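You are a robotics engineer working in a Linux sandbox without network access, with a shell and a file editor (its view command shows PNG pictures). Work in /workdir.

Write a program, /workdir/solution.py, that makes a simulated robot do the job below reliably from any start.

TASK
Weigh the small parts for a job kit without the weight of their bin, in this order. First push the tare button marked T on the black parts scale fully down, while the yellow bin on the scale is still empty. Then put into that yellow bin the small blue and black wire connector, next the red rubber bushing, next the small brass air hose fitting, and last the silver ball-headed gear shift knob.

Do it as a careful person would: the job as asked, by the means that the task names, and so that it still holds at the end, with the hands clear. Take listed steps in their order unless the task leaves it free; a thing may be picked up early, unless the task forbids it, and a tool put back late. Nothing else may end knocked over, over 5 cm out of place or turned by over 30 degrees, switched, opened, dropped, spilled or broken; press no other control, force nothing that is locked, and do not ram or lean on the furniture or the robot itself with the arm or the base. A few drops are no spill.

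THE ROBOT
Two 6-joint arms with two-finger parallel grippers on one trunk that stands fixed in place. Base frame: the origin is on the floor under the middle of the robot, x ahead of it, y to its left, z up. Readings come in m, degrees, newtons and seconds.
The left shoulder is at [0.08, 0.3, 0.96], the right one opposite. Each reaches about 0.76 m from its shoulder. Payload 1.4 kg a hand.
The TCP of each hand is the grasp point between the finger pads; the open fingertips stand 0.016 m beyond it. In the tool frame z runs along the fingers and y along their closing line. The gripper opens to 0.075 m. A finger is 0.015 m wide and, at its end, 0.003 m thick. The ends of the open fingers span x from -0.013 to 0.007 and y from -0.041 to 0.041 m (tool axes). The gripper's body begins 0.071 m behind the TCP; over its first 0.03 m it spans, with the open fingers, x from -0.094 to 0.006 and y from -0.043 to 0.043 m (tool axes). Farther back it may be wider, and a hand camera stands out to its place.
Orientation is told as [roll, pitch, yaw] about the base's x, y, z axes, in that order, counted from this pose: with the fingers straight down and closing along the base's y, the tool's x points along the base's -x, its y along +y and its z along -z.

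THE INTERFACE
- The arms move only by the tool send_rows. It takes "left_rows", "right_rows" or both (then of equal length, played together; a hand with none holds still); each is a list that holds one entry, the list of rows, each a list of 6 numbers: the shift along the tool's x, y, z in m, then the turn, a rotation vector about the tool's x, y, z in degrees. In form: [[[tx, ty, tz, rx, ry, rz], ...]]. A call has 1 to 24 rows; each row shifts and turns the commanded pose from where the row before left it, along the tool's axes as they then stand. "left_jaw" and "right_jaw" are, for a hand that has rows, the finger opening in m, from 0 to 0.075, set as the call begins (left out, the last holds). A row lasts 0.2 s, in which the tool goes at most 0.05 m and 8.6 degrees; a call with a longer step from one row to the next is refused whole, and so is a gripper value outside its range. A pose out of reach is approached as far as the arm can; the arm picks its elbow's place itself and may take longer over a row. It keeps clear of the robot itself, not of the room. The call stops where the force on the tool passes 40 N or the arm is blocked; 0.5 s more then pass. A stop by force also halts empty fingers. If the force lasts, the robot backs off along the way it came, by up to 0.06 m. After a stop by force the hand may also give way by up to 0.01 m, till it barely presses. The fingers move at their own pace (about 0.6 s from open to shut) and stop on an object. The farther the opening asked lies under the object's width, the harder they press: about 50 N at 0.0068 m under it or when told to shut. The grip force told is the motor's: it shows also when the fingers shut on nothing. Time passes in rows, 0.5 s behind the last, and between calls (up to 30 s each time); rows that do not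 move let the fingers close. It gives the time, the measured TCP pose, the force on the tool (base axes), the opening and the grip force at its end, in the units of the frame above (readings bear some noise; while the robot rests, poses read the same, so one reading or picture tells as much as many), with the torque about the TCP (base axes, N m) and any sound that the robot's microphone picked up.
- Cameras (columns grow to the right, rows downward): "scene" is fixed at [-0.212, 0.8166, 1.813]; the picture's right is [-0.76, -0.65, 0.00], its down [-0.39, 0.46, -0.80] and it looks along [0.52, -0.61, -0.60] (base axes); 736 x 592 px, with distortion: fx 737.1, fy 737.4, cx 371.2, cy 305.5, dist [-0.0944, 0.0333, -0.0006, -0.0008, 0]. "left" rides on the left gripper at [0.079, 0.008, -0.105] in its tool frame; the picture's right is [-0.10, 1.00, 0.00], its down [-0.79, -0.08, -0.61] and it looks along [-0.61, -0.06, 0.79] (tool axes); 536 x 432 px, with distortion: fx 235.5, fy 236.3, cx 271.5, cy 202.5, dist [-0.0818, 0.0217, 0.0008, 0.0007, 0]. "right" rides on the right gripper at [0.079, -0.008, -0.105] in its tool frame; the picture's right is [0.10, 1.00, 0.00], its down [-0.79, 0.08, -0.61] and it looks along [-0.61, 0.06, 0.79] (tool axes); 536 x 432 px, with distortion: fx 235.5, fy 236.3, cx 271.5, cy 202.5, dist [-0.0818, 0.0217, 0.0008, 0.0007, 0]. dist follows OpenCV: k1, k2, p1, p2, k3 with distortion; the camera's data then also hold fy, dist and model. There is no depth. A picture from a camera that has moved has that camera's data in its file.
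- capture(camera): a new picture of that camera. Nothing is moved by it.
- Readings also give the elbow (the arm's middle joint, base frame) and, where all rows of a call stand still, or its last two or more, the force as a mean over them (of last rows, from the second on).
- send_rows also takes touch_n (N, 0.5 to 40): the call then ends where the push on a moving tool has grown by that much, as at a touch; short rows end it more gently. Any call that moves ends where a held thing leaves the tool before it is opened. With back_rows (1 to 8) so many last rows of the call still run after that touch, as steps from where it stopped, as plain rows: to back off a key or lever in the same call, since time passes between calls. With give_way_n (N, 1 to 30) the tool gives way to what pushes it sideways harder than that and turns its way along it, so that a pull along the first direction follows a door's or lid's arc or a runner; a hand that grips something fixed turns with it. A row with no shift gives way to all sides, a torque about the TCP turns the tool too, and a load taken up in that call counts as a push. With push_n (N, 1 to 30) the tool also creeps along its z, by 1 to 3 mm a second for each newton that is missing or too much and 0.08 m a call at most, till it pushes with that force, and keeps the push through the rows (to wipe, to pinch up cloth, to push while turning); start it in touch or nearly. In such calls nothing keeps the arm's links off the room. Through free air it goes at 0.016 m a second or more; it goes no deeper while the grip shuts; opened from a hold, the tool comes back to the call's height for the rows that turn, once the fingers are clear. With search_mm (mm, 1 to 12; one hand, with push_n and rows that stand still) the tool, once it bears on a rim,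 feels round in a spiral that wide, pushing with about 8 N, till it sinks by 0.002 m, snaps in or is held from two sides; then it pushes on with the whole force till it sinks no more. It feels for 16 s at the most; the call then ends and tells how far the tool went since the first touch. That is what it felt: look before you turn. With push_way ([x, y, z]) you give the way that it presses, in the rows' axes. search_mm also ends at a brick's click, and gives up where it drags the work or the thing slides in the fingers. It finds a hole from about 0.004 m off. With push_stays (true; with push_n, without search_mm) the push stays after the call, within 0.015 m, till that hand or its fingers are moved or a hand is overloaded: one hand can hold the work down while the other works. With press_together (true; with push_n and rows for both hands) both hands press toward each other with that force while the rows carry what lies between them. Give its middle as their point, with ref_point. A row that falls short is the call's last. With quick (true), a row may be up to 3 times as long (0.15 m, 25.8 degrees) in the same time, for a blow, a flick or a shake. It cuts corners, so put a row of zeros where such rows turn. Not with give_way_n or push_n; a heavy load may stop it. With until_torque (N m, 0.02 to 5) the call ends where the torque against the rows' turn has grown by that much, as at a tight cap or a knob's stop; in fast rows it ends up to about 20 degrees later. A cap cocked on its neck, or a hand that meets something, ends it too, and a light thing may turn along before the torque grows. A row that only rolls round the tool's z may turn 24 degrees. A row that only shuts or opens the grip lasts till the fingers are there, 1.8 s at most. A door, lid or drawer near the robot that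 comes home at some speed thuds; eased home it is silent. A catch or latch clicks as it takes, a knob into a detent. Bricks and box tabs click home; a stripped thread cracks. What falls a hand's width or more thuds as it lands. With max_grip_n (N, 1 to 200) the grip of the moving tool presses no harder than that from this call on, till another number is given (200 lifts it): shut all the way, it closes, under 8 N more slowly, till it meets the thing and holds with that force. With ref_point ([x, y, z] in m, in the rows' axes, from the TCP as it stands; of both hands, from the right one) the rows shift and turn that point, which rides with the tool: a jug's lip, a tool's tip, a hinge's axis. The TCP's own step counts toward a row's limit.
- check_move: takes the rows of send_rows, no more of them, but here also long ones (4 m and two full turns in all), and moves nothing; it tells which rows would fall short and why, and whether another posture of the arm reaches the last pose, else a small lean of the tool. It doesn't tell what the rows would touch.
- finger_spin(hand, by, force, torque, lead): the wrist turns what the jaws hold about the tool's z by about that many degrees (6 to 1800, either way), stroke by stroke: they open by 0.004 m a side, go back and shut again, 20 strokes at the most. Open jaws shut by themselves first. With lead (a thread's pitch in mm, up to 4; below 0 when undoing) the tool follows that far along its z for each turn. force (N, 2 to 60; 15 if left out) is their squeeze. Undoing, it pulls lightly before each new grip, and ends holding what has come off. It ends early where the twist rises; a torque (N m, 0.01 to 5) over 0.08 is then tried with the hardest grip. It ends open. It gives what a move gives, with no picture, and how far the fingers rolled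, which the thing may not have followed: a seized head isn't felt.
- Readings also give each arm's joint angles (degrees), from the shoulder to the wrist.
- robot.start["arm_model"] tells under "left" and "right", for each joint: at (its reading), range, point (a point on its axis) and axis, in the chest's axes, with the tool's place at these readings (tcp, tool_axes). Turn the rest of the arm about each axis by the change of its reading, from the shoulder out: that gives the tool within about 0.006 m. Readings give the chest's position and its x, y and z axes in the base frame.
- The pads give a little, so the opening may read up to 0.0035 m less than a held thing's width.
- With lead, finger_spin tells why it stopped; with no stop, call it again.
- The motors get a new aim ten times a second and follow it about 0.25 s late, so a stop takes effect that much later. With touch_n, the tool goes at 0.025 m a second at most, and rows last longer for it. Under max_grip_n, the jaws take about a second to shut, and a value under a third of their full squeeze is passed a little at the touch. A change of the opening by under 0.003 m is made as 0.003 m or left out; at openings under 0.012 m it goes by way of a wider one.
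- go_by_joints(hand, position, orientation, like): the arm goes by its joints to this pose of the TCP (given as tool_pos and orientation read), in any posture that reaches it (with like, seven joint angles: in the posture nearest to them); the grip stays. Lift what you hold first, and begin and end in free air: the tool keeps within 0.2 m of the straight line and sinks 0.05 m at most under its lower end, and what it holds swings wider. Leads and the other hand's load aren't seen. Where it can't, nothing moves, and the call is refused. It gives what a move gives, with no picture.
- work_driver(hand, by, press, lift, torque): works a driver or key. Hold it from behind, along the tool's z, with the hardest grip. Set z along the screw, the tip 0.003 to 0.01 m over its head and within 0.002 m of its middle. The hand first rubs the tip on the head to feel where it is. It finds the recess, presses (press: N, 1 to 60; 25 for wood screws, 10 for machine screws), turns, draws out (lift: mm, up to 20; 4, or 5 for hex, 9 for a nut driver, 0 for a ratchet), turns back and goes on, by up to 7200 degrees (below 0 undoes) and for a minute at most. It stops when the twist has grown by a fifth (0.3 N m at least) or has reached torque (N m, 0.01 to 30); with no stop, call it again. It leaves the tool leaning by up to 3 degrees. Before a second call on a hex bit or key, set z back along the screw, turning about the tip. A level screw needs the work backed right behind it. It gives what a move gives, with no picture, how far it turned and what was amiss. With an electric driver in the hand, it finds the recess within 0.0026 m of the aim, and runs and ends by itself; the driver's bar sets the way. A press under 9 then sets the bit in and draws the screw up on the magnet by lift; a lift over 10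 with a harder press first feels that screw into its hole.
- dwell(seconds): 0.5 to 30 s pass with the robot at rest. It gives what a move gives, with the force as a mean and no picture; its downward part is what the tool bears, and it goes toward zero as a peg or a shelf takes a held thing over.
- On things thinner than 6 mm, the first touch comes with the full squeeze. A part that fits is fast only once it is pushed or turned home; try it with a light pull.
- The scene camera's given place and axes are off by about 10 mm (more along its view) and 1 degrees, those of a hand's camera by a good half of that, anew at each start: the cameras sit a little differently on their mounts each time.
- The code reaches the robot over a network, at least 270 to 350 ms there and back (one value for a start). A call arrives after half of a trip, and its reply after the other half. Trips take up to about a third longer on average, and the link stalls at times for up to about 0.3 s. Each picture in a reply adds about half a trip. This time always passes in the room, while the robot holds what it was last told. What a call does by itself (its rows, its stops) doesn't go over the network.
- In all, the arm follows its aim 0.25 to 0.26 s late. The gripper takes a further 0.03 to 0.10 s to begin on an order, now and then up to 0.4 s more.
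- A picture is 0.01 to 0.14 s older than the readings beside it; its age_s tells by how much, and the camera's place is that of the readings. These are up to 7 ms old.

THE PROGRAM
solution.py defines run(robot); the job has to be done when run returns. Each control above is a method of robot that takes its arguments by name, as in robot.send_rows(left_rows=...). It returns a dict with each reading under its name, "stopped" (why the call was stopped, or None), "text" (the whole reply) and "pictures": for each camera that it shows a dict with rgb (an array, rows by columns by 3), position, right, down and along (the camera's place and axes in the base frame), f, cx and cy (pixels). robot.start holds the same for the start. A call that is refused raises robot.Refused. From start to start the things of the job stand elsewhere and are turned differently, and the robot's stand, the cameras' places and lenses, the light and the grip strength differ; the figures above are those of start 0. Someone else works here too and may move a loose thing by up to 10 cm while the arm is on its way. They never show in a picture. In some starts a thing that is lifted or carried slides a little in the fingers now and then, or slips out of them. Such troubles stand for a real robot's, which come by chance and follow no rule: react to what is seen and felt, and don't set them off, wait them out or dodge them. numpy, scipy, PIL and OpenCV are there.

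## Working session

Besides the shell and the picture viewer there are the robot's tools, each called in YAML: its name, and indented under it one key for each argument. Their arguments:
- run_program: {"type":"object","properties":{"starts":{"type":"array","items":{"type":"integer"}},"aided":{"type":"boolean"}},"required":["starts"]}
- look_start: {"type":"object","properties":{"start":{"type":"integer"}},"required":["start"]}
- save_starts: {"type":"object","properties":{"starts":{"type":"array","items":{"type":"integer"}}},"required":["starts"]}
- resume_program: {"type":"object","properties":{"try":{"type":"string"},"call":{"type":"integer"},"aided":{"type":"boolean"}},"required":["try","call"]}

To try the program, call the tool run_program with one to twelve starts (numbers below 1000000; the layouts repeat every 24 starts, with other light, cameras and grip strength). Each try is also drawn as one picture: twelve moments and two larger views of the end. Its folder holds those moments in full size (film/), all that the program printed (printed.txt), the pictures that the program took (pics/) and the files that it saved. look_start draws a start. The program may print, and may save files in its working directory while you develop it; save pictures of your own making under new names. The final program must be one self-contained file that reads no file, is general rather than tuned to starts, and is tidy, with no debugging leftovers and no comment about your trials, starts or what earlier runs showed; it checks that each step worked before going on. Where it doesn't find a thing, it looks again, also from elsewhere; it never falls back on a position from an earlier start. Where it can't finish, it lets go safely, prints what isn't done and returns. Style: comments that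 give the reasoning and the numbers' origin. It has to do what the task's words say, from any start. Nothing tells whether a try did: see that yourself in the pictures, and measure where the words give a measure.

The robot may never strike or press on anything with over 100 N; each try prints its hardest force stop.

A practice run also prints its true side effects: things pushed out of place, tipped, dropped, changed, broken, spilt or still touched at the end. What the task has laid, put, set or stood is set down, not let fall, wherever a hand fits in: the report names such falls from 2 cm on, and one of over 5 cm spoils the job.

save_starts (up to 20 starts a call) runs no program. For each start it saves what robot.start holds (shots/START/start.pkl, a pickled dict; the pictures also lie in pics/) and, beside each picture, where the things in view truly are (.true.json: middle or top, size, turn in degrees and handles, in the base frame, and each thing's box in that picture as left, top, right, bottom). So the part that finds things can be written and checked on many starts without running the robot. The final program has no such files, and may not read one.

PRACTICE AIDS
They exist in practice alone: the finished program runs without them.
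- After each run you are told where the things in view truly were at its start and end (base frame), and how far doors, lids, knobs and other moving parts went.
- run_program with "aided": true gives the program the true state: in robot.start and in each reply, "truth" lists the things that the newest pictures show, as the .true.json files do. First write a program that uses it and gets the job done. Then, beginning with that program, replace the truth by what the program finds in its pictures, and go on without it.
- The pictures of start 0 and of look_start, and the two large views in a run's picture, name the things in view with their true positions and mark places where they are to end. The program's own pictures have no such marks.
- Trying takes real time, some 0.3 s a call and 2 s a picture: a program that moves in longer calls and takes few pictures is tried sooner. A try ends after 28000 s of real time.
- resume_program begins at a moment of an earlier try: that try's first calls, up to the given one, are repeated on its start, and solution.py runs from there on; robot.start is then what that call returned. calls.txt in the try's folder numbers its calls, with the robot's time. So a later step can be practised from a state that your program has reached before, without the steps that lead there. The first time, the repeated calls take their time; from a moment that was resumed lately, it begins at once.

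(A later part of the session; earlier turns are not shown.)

resume_program:
  try: "016_start88"
  call: 92
  aided: true

```text
start 88: the program ran to its end; ended at 234 s after 22 calls; force stops 0; side effects: none; picture: runs/018_start88/film.png
truly, at the start (base frame, m): parts scale tare button middle [0.544, -0.115, 0.949], slid to -0.0 (shut 0.0, open 0.002); wire connector middle [0.548, -0.188, 0.947], turned 79.0 degrees; parts bin middle [0.648, -0.06, 0.986], turned 180.0 degrees; sway bar bushing middle [0.581, -0.26, 0.943], turned -4.0 degrees; air fitting middle [0.621, 0.214, 0.949], turned -32.0 degrees; shift knob middle [0.697, 0.096, 0.947], turned -79.0 degrees; wheel cleaner bottle middle [0.627, 0.413, 1.042], turned -120.0 degrees; onboard air compressor middle [0.72, -0.412, 0.984], turned -170.0 degrees; parts scale middle [0.63, -0.06, 0.939], turned -90.0 degrees; race number card middle [0.703, -0.092, 0.93], its own corners [[0.589, -0.144, 0.931], [0.785, -0.186, 0.93], [0.816, -0.04, 0.93], [0.621, 0.003, 0.93]], 100% lying open; shop vacuum switch middle [0.632, -0.075, 0.677], turned to -0.0 degrees (shut 0.0, open 50.0); sunglasses middle [0.795, -0.26, 0.95], turned -180.0 degrees; bench grinder switch middle [0.809, 0.215, 0.961], turned to -0.0 degrees (shut 0.0, open 50.0); vacuum floor nozzle middle [0.744, 0.118, 0.673], turned -90.0 degrees
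truly, at the end (base frame, m): parts scale tare button middle [0.544, -0.115, 0.949], slid to -0.0 (shut 0.0, open 0.002); wire connector middle [0.654, -0.111, 0.968], turned 48.0 degrees; parts bin middle [0.647, -0.06, 0.986], turned -179.0 degrees; sway bar bushing middle [0.665, -0.037, 0.965], turned 26.0 degrees; air fitting middle [0.66, 0.004, 0.97], turned -86.0 degrees; shift knob middle [0.697, 0.096, 0.947], turned -79.0 degrees; parts scale middle [0.63, -0.06, 0.939], turned -90.0 degrees; race number card middle [0.703, -0.092, 0.93], its own corners [[0.589, -0.144, 0.931], [0.785, -0.186, 0.93], [0.816, -0.04, 0.93], [0.621, 0.003, 0.93]], 100% lying open; onboard air compressor middle [0.72, -0.412, 0.984], turned -170.0 degrees; code reader middle [0.854, -0.026, 0.94], turned -100.0 degrees; bench grinder stone middle [0.895, 0.08, 1.045], turned to 0.0 degrees (shut 0.0, open 360.0); microfiber rag middle [0.932, -0.065, 1.134], its own corners [[0.979, -0.057, 1.085], [0.885, -0.06, 1.089], [0.89, -0.068, 1.077], [0.983, -0.066, 1.08]], 15% lying open; sunglasses middle [0.795, -0.26, 0.95], turned -180.0 degrees; bench grinder switch middle [0.809, 0.215, 0.961], turned to -0.0 degrees (shut 0.0, open 50.0)
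truly, parts that move: parts scale tare button slides from 0 (shut) to 2 (open) mm: -0 at the start, -0 to -0 on the way, -0 at the end; shop vacuum switch turns from 0 (shut) to 50 (open) degrees: -0 at the start, -0 to -0 on the way, -0 at the end; bench grinder switch turns from 0 (shut) to 50 (open) degrees: -0 at the start, -0 to -0 on the way, -0 at the end; bench grinder stone turns from 0 (shut) to 360 (open) degrees: 0 at the start, 0 to 0 on the way, 0 at the end
[-22.  60.  10.  48. -22.  30.] -4.419999453184536
[ 669.    4. 1045.] [ 669.    5. 1048.] [-22.  59.  10.  48. -22.  30.] clear [73, 62, 48] [[0.648, -0.06, 0.986]]
[ 658.   -2. 1058.] [ 660.   -2. 1078.] [-24.  52.  18.  45. -20.  45.] clear [52, 46, 43] [[0.647, -0.06, 0.986]]
[ 645.   -8. 1072.] [ 646.   -8. 1069.] [-26.  49.  23.  47. -18.  60.] clear [37, 30, 28] [[0.647, -0.06, 0.986]]
[ 629.  -15. 1091.] [ 630.  -14. 1085.] [-28.  44.  30.  47. -16.  75.] clear [43, 41, 41] [[0.647, -0.06, 0.986]]
[ 610.  -22. 1110.] [ 612.  -23. 1110.] [-30.  39.  35.  47. -15.  89.] clear [66, 66, 66] [[0.647, -0.06, 0.986]]
[ 588.  -30. 1127.] [ 590.  -30. 1129.] [-32.  34.  40.  47. -12. 104.] clear [155, 154, 86] [[0.647, -0.06, 0.986]]
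[ 584.  -31. 1130.] [ 587.  -31. 1130.] [-33.  33.  41.  47. -12. 107.] clear [162, 156, 89] [[0.647, -0.06, 0.986]]
```

```bash
cd /workdir/runs/018_start88; ls pics | grep png | tr '\n' ' '; ls film; python - <<'E'
import cv2,glob,numpy as np
R=sorted(glob.glob('pics/*right.png'))[-7:][:4]; Lf=sorted(glob.glob('pics/*left.png'))[-7:][:4]
a=np.hstack([cv2.resize(cv2.imread(f)[::-1,::-1][130:330,0:200],(400,400)) for f in R])
b=np.hstack([cv2.resize(cv2.imread(f)[::-1,::-1],(400,322)) for f in Lf])
cv2.imwrite('/workdir/pics/a.png',np.vstack([a,b]))
E
```

```text
118_left.png 120_left.png 121_right.png 123_left.png 124_right.png 126_left.png 127_right.png 130_left.png 131_right.png 133_left.png 134_right.png 136_left.png 137_right.png 139_left.png 140_right.png 00_213s.png
01_213s.png
02_213s.png
03_225s.png
04_225s.png
05_225s.png
06_225s.png
07_225s.png
08_225s.png
09_234s.png
10_234s.png
11_234s.png
```

View /workdir/pics/a.png

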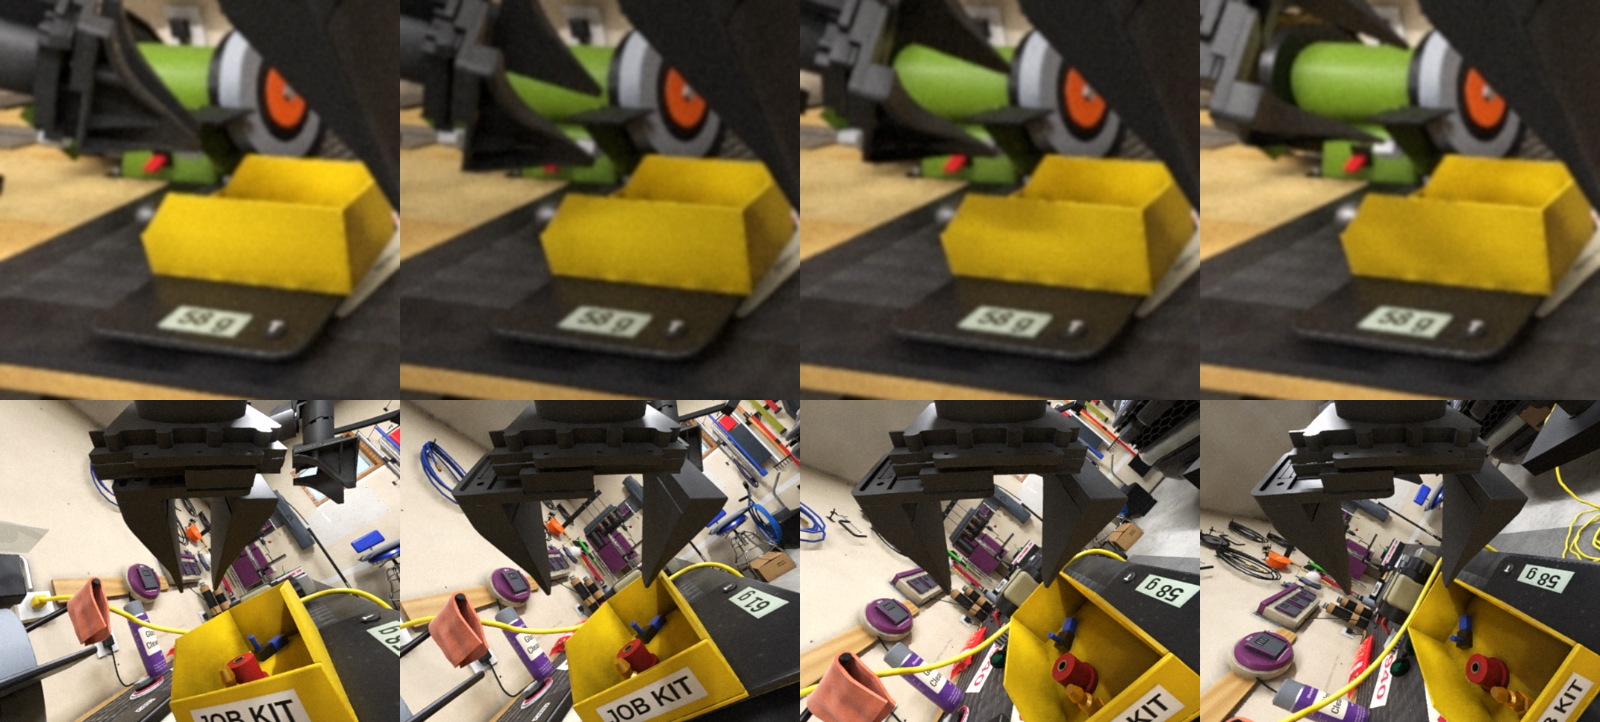

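```bash
cd /workdir; wc -l src/*.py; ls runs | tail -30
```

```text
   20 src/00_head.py
  143 src/10_geometry.py
  175 src/20_arm_model.py
  236 src/30_bin.py
   96 src/40_parts.py
  311 src/50_vision.py
  304 src/60_planning.py
  179 src/70_hand.py
  376 src/80_job.py
 1840 total
012_start36
012_start64
012_start65
013_start65
014_start113
014_start43
014_start51
014_start53
014_start60
014_start89
015_start48
015_start49
015_start50
015_start52
015_start54
015_start55
015_start56
015_start57
015_start58
015_start59
016_start61
016_start62
016_start63
016_start66
016_start74
016_start76
016_start80
016_start88
017_start88
018_start88
```

```bash
cd /workdir; cat src/00_head.py src/10_geometry.py src/20_arm_model.py
```

```text
"""Tare the parts scale, then put four small parts into its yellow bin, in order.

The arms are soft and their readings are off by degrees, so nothing is done by
dead reckoning: the bin serves as a landmark for both hand cameras, each part is
matched with a simple model of its shape, and grasps and releases are searched
against a height map so that the hand sets each part down low inside the bin.
Lengths are in metres and in the base frame unless said otherwise.
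"""
from collections import namedtuple
from contextlib import suppress
from dataclasses import dataclass
from functools import cached_property, partial
from itertools import chain, product

import cv2
import numpy as np
from scipy import ndimage
from scipy.optimize import least_squares, minimize
from scipy.spatial import ConvexHull
from scipy.spatial.transform import Rotation

# ------------------------------------------------------------------ geometry

# Tool axes with the fingers straight down, from which orientations are told.
FINGERS_DOWN = np.diag([-1.0, 1.0, -1.0])
UP = np.array([0.0, 0.0, 1.0])


def turn(vector):
    """Rotation matrix of a rotation vector in radians."""
    return cv2.Rodrigues(np.asarray(vector, float))[0]


def turn_vector(matrix):
    return Rotation.from_matrix(matrix).as_rotvec()


def pose(rotation, position):
    result = np.eye(4)
    result[:3, :3], result[:3, 3] = rotation, position
    return result


def flat_pose(x, y, z, yaw):
    return pose(turn([0, 0, yaw]), [x, y, z])


def shifted(frame, shift):
    return pose(frame[:3, :3], frame[:3, 3] + shift)


def nudged(frame, twist):
    """A frame shifted by twist[:3] and turned in place by twist[3:]."""
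    return pose(turn(twist[3:]) @ frame[:3, :3], frame[:3, 3] + twist[:3])


def twist_between(start, end):
    return np.r_[end[:3, 3] - start[:3, 3],
                 turn_vector(end[:3, :3] @ start[:3, :3].T)]


def out_of(frame, points):
    """Points given in a frame, expressed in that frame's parent."""
    return np.asarray(points, float) @ frame[:3, :3].T + frame[:3, 3]


def into(frame, points):
    return (np.asarray(points, float) - frame[:3, 3]) @ frame[:3, :3]


def unit(vectors):
    return vectors / (np.linalg.norm(vectors, axis=-1, keepdims=True) + 1e-12)


def grid(*axes):
    return np.stack(np.meshgrid(*axes, indexing="ij"), -1).reshape(-1, len(axes))


def hand_axes(heading, tilt, roll):
    """Tool axes, from degrees: the fingers lean by tilt from straight down
    toward the compass heading, and the hand is rolled about them."""
    heading, tilt, roll = np.radians([heading, tilt, roll])
    return (turn([0, 0, heading]) @ turn([0, -tilt, 0]) @ FINGERS_DOWN
            @ turn([0, 0, roll]))


class Picture:
    """A picture with its lens; frame is the camera's pose."""

    def __init__(self, data):
        self.rgb = np.ascontiguousarray(data["rgb"], dtype=np.uint8)
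        self.size = np.array(self.rgb.shape[1::-1])
        self.focal = np.array([data["f"], data.get("fy", data["f"])])
        self.centre = np.array([data["cx"], data["cy"]])
        self.dist = np.array(data.get("dist", np.zeros(5)), float)
        axes = np.c_[data["right"], data["down"], data["along"]]
        self.frame = pose(Rotation.from_matrix(axes).as_matrix(), data["position"])
        self.hidden = np.zeros(self.rgb.shape[:2], np.uint8)  # by the hand
        self.lacks_bin = False  # whether it should show the bin but does not

    def pixels(self, local):
        """Pixels of points given in the camera's own frame."""
        flat = local[..., :2] / np.maximum(local[..., 2:], 1e-3)
        x, y = np.moveaxis(np.clip(flat, -3, 3), -1, 0)
        k1, k2, p1, p2, k3 = self.dist
        r2 = x * x + y * y
        radial = 1 + r2 * (k1 + r2 * (k2 + r2 * k3))
        bent = np.stack([x * radial + 2 * p1 * x * y + p2 * (r2 + 2 * x * x),
                         y * radial + 2 * p2 * x * y + p1 * (r2 + 2 * y * y)], -1)
        return bent * self.focal + self.centre

    def project(self, points):
        return self.pixels(into(self.frame, points))

    def rays(self, pixels):
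        lens = np.array([[self.focal[0], 0, self.centre[0]],
                         [0, self.focal[1], self.centre[1]], [0, 0, 1]])
        flat = cv2.undistortPoints(np.asarray(pixels, float).reshape(-1, 1, 2),
                                   lens, self.dist)[:, 0]
        return unit(np.c_[flat, np.ones(len(flat))]) @ self.frame[:3, :3].T

    def on_level(self, pixels, height):
        """Where the pixels' rays meet a level plane."""
        rays, eye = self.rays(pixels), self.frame[:3, 3]
        return eye + rays * (height - eye[2]) / np.minimum(rays[:, 2:], -1e-3)

    def shows(self, pixels, border=2):
        inside = np.all((pixels > border) & (pixels < self.size - 1 - border), -1)
        return inside & (sample(self.hidden, pixels, order=0) == 0)


def sample(image, pixels, order=1):
    return ndimage.map_coordinates(image, [pixels[..., 1], pixels[..., 0]],
                                   order=order, mode="nearest")


def find_edges(image, pixels, normals, reach, outermost=False):
    """Offset and size of the steepest fall of an image along each normal. Where
    outermost is set, a fall does not count if the image rises again beyond it."""
    steps = np.arange(-reach - 1, reach + 1.01, 0.25)
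    profile = sample(image, pixels[:, None] + steps[:, None] * normals[:, None])
    profile = np.where(np.reshape(outermost, (-1, 1)),
                       np.maximum.accumulate(profile[:, ::-1], 1)[:, ::-1], profile)
    fall = ndimage.gaussian_filter1d(profile[:, :-8] - profile[:, 8:], 2, axis=1)
    best = fall.argmax(1)
    inner = (best > 0) & (best < fall.shape[1] - 1)
    return steps[4:-4][best], fall.max(1) * inner


def slopes(function, values, step=1e-5):
    """A function's value and its Jacobian (last axis) by finite differences."""
    here = function(values)
    return here, np.stack([(function(values + step * axis) - here) / step
                           for axis in np.eye(len(values))], -1)


def climb(function, start, steps):
    """A local maximum, as (value, place)."""
    fit = minimize(lambda trial: -function(start + trial * steps), np.zeros(len(steps)),
                   method="Nelder-Mead", options={
                       "initial_simplex": np.eye(len(steps) + 1, len(steps), -1),
                       "xatol": 0.1, "fatol": 0.003})
    return -fit.fun, start + fit.x * steps

# ------------------------------------------------------------ the arm's build

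class Chain:
    """Closed-form kinematics, with lengths and ranges from the arm model.

    A vertical axis turns a plane that holds three parallel joints; the last two
    axes meet in one point of that plane, the wrist.
    """

    def __init__(self, start, side):
        model, real = start["arm_model"][side], [0, 1, 3, 4, 5, 6]
        chest = np.array(start["chest position"])
        points = np.array(model["point"])[real] + chest
        axes = unit(np.array(model["axis"])[real])
        tool = pose(np.array(model["tool_axes"]).T, np.array(model["tcp"]) + chest)
        wrist = points[5] + axes[5] * ((points[4] - points[5]) @ axes[5])
        self.root = np.r_[points[0][:2], points[1][2]]
        self.lengths = np.linalg.norm(
            np.diff([self.root, *points[1:4], wrist], axis=0), axis=1)
        self.wrist = into(tool, wrist)
        angles, _, own_axes = self.solve(tool[:3, :3], tool[:3, 3])
        sense = np.sign((own_axes * axes).sum(1))[:, None]
        room = np.array(model["range"])[real] - np.array(model["at"])[real, None]
        self.limits = np.sort(angles[:, None] + sense * room, axis=1)
        # A nearly straight elbow gains no reach and moves in jerks.
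        self.limits[2, 0] = 14

    def solve(self, rotation, position):
        """Joint angles (degrees), points and axes for one or many tool poses."""
        offset, upper, fore, link = self.lengths
        wrist = position + rotation @ self.wrist
        outward = unit((wrist - self.root) * [1, 1, 0])
        across = np.cross(UP, outward)
        shoulder = self.root + offset * outward
        fingers = np.broadcast_to(rotation[..., 2], wrist.shape)
        aside = (fingers * across).sum(-1)
        link_way = unit(fingers - aside[..., None] * across)
        knuckle = wrist - link * link_way

        def lean(way):
            return np.arctan2((way * outward).sum(-1), way[..., 2])

        span = np.linalg.norm(knuckle - shoulder, axis=-1)
        bend = np.arccos(np.clip((span ** 2 - upper ** 2 - fore ** 2)
                                 / (2 * upper * fore), -1, 1))
        raised = lean(knuckle - shoulder) - np.arctan2(
            fore * np.sin(bend), upper + fore * np.cos(bend))
        elbow = shoulder + upper * (np.sin(raised)[..., None] * outward
                                    + np.cos(raised)[..., None] * UP)
        pitch = (lean(link_way) - raised - bend + np.pi) % (2 * np.pi) - np.pi
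        hinge = np.cross(across, link_way)
        roll = np.arctan2(-(rotation[..., 1] * hinge).sum(-1),
                          (rotation[..., 0] * hinge).sum(-1))
        angles = [np.arctan2(outward[..., 1], outward[..., 0]), raised, bend,
                  pitch, np.arcsin(aside), roll]
        return (np.degrees(np.stack(angles, -1)),
                np.stack([shoulder - offset * outward, shoulder, elbow, knuckle,
                          wrist, wrist], -2),
                np.stack([np.cross(outward, across), across, across, across,
                          -hinge, fingers], -2))

    def angles(self, tool):
        return self.solve(tool[:3, :3], tool[:3, 3])[0]

    def forward(self, angles):
        """The tool's pose at these joint angles."""
        swing, raised, bend, pitch, aside, roll = np.radians(angles)
        leans = np.r_[np.pi / 2, np.cumsum([raised, bend, pitch])]
        wrist = [self.lengths @ np.sin(leans), 0, self.lengths @ np.cos(leans)]
        rotation = (turn([0, 0, swing]) @ turn([0, leans[-1], 0])
                    @ turn([-aside, 0, 0]) @ turn([0, 0, roll]))
        return pose(rotation, self.root + turn([0, 0, swing]) @ wrist - rotation @ self.wrist)

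    def lifted(self, tool, height):
        """The pose raised by the shoulder alone. The bench is at shoulder height,
        so this goes almost straight up, and it never leaves the arm's reach."""
        angles, points, _ = self.solve(tool[:3, :3], tool[:3, 3])
        angles[1] -= np.degrees(height / np.linalg.norm((tool[:3, 3] - points[1])[:2]))
        return self.forward(angles)

    def room(self, rotation, position):
        """Degrees left to the nearest joint limit; below 0 is out of reach."""
        angles = self.solve(rotation, position)[0]
        return np.minimum(angles - self.limits[:, 0],
                          self.limits[:, 1] - angles).min(-1)


FULLY_OPEN = 0.075
FINGERTIP = np.array([0.0, 0.0, 0.016])
# Straight stretches of a finger's outline as the hand camera sees it, measured
# in its pictures: (x, distance from the pad, z) in tool axes at both ends, and
# whether the free side lies away from (+1) or toward (-1) the other finger.
FINGER_EDGES = [((0.006, 0.0030, 0.013), (0.006, 0.0066, -0.007), 1),
                ((0.006, 0.0085, -0.015), (0.006, 0.0210, -0.045), 1),
                ((-0.013, 0.0, 0.006), (-0.040, 0.0016, -0.024), -1)]
# Cross sections of the wedge-shaped finger: z, least x, greatest x, thickness.
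FINGER_SECTIONS = np.array([[-0.071, -0.080, 0.007, 0.024],
                            [-0.050, -0.064, 0.007, 0.023],
                            [-0.011, -0.028, 0.007, 0.007],
                            [0.010, -0.010, 0.007, 0.0035],
                            [0.016, -0.005, 0.004, 0.002]])


def finger_points(opening, sign, levels, across=2):
    """Points on both faces of one finger, in tool axes."""
    points = []
    for z in levels:
        low, high, thick = (np.interp(z, FINGER_SECTIONS[:, 0], column)
                            for column in FINGER_SECTIONS.T[1:])
        points.append(grid(np.linspace(low, high, across),
                           sign * (opening / 2 + np.array([0, thick])), [z]))
    return np.concatenate(points)


def hand_silhouette(picture, mount, opening):
    """Mask of the pixels that the hand covers in its own camera."""
    mask = np.zeros_like(picture.hidden)
    pieces = [finger_points(opening, sign, FINGER_SECTIONS[k:k + 2, 0])
              for sign in (-1, 1) for k in range(len(FINGER_SECTIONS) - 1)]
    pieces.append(grid([-0.09, 0.007], [-0.05, 0.05], [-0.056, -0.2]))
    for piece in pieces:
        corners = picture.pixels(into(mount, piece)).round().astype(np.int32)
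        cv2.fillConvexPoly(mask, cv2.convexHull(corners), 1)
    return cv2.dilate(mask, np.ones((5, 5), np.uint8))


def finger_outline(picture, mount, opening):
    """Points of FINGER_EDGES, their pixels and normals toward the free side."""
    points, normals = [], []
    for sign in (-1, 1):
        for first, last, free in FINGER_EDGES:
            line = (np.linspace(first, last, 12) + [0, opening / 2, 0]) * [1, sign, 1]
            along = np.gradient(picture.pixels(into(mount, line)), axis=0)
            normal = unit(along[:, ::-1] * [1, -1])
            points.append(line)
            normals.append(normal * np.sign(normal[:, :1]) * sign * free)
    points = np.concatenate(points)
    return points, picture.pixels(into(mount, points)), np.concatenate(normals)


def fit_mount(told, shots):
    """The camera's true pose in the tool frame, from (picture, opening) pairs
    that show the dark fingers before something brighter. Also gives the share of
    the outline that was found."""
    darkness = [-picture.rgb.max(2).astype(np.float32) for picture, _ in shots]
    # The mount is off by about 6 mm, so three times that is searched.
    shifts = grid(*[np.arange(-0.018, 0.0181, 0.002)] * 3)
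    score = 0
    for (picture, opening), dark in zip(shots, darkness):
        points, _, normals = finger_outline(picture, told, opening)
        pixels = picture.pixels(into(told, points - shifts[:, None]))
        step = sample(dark, pixels - 3 * normals) - sample(dark, pixels + 3 * normals)
        score = score + np.clip(step, -40, 40).mean(1)
    twist = np.r_[shifts[score.argmax()], 0, 0, 0]
    spread = np.array([0.006] * 3 + [0.007] * 3)
    for reach in (6, 3, 2):
        found = []
        for (picture, opening), dark in zip(shots, darkness):
            points, pixels, normals = finger_outline(picture, nudged(told, twist), opening)
            offset, fall = find_edges(dark, pixels, normals, reach)
            sure = fall > 15
            found.append((picture, points[sure], normals[sure],
                          (pixels + offset[:, None] * normals)[sure]))

        def misses(trial, found=found):
            mount = nudged(told, trial)
            return np.concatenate(
                [((picture.pixels(into(mount, points)) - seen) * normals).sum(1)
                 for picture, points, normals, seen in found] + [0.4 * trial / spread])

        fit = least_squares(misses, twist, loss="cauchy", f_scale=reach / 4, x_scale=spread)
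        twist = fit.x
    share = (np.abs(fit.fun[:-6]) < 1).sum() / (len(points) * len(shots))
    return nudged(told, twist), share
```

```bash
cd /workdir; cat src/70_hand.py
```

```text
# -------------------------------------------------------------------- a hand

# In free air the tool trails its command by less than this, so no more is made
# up for. Staying still higher above it means that the hand bears on something.
MOST_LAG = np.r_[[0.015] * 3, np.radians([2.0] * 3)]
RESTING_LAG = 0.02
# The thinnest place that is gripped is 8 mm wide, and may read 3.5 mm less.
THINNEST_HOLD = 0.003


class Interrupted(Exception):
    """A step went wrong; the caller backs off, looks and tries again."""


class Hand:
    """One arm with its gripper and camera."""

    def __init__(self, robot, side):
        self.robot, self.side, self.reply = robot, side, robot.start
        self.sign = 1 if side == "left" else -1
        self.chain = Chain(robot.start, side)
        self.command = self.read
        # The first picture stands for the camera when a view is planned.
        self.blank = Picture(robot.start["pictures"][side])
        self.told = np.linalg.inv(self.read) @ self.blank.frame
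        self.blank.hidden = hand_silhouette(self.blank, self.told, FULLY_OPEN)
        self.mount, self.filter, self.terrain = self.told, None, None
        self.cargo = np.zeros((0, 3))  # points of the held part, in tool axes
        self.last_held_at = None

    @property
    def read(self):
        turned = Rotation.from_euler("xyz", self.reply[self.side + "_orientation"], degrees=True)
        return pose(turned.as_matrix() @ FINGERS_DOWN, self.reply[self.side + "_tool_pos"])

    @property
    def true(self):
        return self.filter.true(self.read)

    @property
    def opening(self):
        return self.reply[self.side + "_width"]

    @property
    def lens(self):
        return self.mount[:3, 3]

    @property
    def holding(self):
        return len(self.cargo) > 0

    def lookout(self, inward):
        """A read pose high over the bench's edge, turned toward the other hand by
        so many degrees, from which the camera sees this side of the bench."""
        bearing = -self.sign * inward
        place = self.chain.root + turn([0, 0, np.radians(bearing)]) @ [0.36, 0, 0]
        return pose(hand_axes(bearing, 33, 0), [*place[:2], BENCH + 0.2])

    def send(self, rows, jaw=None, **options):
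        if jaw is not None:
            options[self.side + "_jaw"] = float(np.clip(jaw, 0, FULLY_OPEN))
        try:
            self.reply = self.robot.send_rows(**{self.side + "_rows": [rows]}, **options)
        except self.robot.Refused as refusal:
            self.command = self.read
            raise Interrupted(refusal) from refusal
        trouble = self.reply["stopped"] or ""
        if self.holding:
            self.last_held_at = self.true
            # The robot tells of a loss before the jaws have had time to close.
            if self.opening < THINNEST_HOLD or "left the tool" in trouble:
                self.cargo, trouble = self.cargo[:0], "the part has slipped out"
        if trouble:
            self.command = self.read
            raise Interrupted(trouble)

    def set_jaws(self, opening, **options):
        self.send([[0.0] * 6], opening, **options)

    def follow(self, path, pace=0.03, jaw=None):
        """Command the poses one after the other; pace is in metres per row."""
        rows = []
        for goal in path:
            twist = twist_between(self.command, goal)
            count = 1 + int(max(np.linalg.norm(twist[:3]) / pace,
                                np.degrees(np.linalg.norm(twist[3:])) / 7))
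            for _ in range(count):
                to_tool = self.command[:3, :3].T / count
                rows.append([*(to_tool @ twist[:3]).tolist(),
                             *np.degrees(to_tool @ twist[3:]).tolist()])
                self.command = nudged(self.command, twist / count)
        for first in range(0, len(rows), 24):
            self.send(rows[first:first + 24], jaw)

    def snapshot(self):
        """A picture whose pose rests on the readings alone, and those readings."""
        picture = Picture(self.robot.capture(camera=self.side)["pictures"][self.side])
        read = picture.frame @ np.linalg.inv(self.told)
        picture.frame = read @ self.mount
        picture.hidden = hand_silhouette(picture, self.mount, self.opening)
        cargo = picture.pixels(into(self.mount, self.cargo)).round().astype(np.int32)
        if self.holding:
            cv2.fillConvexPoly(picture.hidden, cv2.convexHull(cargo), 1)
        return picture, read

    def calibrate(self):
        """Rise from below the bench's top and find how the camera really sits, by
        the outline of the fingers against the wall."""
        self.follow([pose(FINGERS_DOWN, [0.3, 0.3 * self.sign, 1.0])], 0.04, FULLY_OPEN)
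        best = 0.5
        for heading in (0, -20, 20):
            self.follow([pose(hand_axes(heading * self.sign, 62, 0),
                              [0.4, 0.3 * self.sign, 1.22])], 0.04)
            mount, share = fit_mount(self.told, [(self.snapshot()[0], self.opening)])
            if share > best:
                self.mount, best = mount, share
            if share > 0.8:
                break

    def look(self):
        """A picture with its true pose; the bin in it, if any, corrects the filter."""
        picture, read = self.snapshot()
        self.filter.correct(picture, read, self.mount)
        return picture

    def outline(self, tool, opening=0.0):
        """True places of points on the hand and its load, for a read pose."""
        shape = np.r_[hand_points(max(opening, self.opening), self.lens), self.cargo]
        return out_of(self.filter.true(tool), shape)

    def drawn_in(self, tool, allowed):
        """A read pose, drawn toward the arm's root by what it trespasses too much."""
        excess = np.clip(self.terrain.trespass(self.outline(tool)) - allowed, 0, 0.06)
        return shifted(tool, -excess * unit((tool[:3, 3] - self.chain.root) * [1, 1, 0]))

    def raised(self, tool, height):
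        """A read pose, lifted so that the fingertips stay clear of any overhang."""
        return self.drawn_in(self.chain.lifted(tool, height),
                             self.terrain.trespass(self.outline(tool)))

    def travel(self, goal, terrain, hover=0.0, jaw=None):
        """Go by the joints to at least hover above a read pose, with 2 cm to spare
        beside and under the hand. Tells how high above it the hand has come."""
        self.terrain = terrain
        first, last = self.chain.angles(self.command), self.chain.angles(goal)
        count = 2 + int(abs(last - first).max() / 2.5)
        allowed = np.linspace(terrain.trespass(self.outline(self.command)),
                              terrain.trespass(self.outline(goal)), count)
        steps = [self.drawn_in(self.chain.forward(angles), limit)
                 for angles, limit in zip(np.linspace(first, last, count), allowed)]
        need = terrain.sunk(np.array([self.outline(step, jaw or 0) for step in steps]), 0.02) + 0.02
        need[-1] = max(need[-1], hover)
        # One hump: the hand rises early and comes down late.
        need = ndimage.maximum_filter1d(np.clip(need, 0, None), 7, mode="nearest")
        heights = np.minimum(np.maximum.accumulate(need), np.maximum.accumulate(need[::-1])[::-1])
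        path = [self.raised(step, height) for step, height in zip(steps, heights)]
        if heights[0] > 0.005:
            self.follow(path[:1], 0.015)
        self.follow(path[2:-1:2] + path[-1:], jaw=jaw)
        return heights[-1]

    def lower(self, goal, height):
        """Come down to a height above a true pose. The soft joints trail their
        command by up to a centimetre, but steadily while the way stays the same,
        so the present lag is added."""
        lag = np.clip(twist_between(self.read, self.command), -MOST_LAG, MOST_LAG)
        self.follow([nudged(self.raised(self.filter.to_read(goal), height), lag)], 0.01)
        if self.read[2, 3] - self.command[2, 3] > RESTING_LAG:
            raise Interrupted("the hand has come to rest on something")

    def rise(self, height):
        self.follow([self.raised(self.command, height)], 0.015)

    def let_go(self, opening):
        """Open the jaws so far and rise clear of what they held."""
        self.cargo = self.cargo[:0]
        self.set_jaws(opening)
        self.rise(0.05)
```

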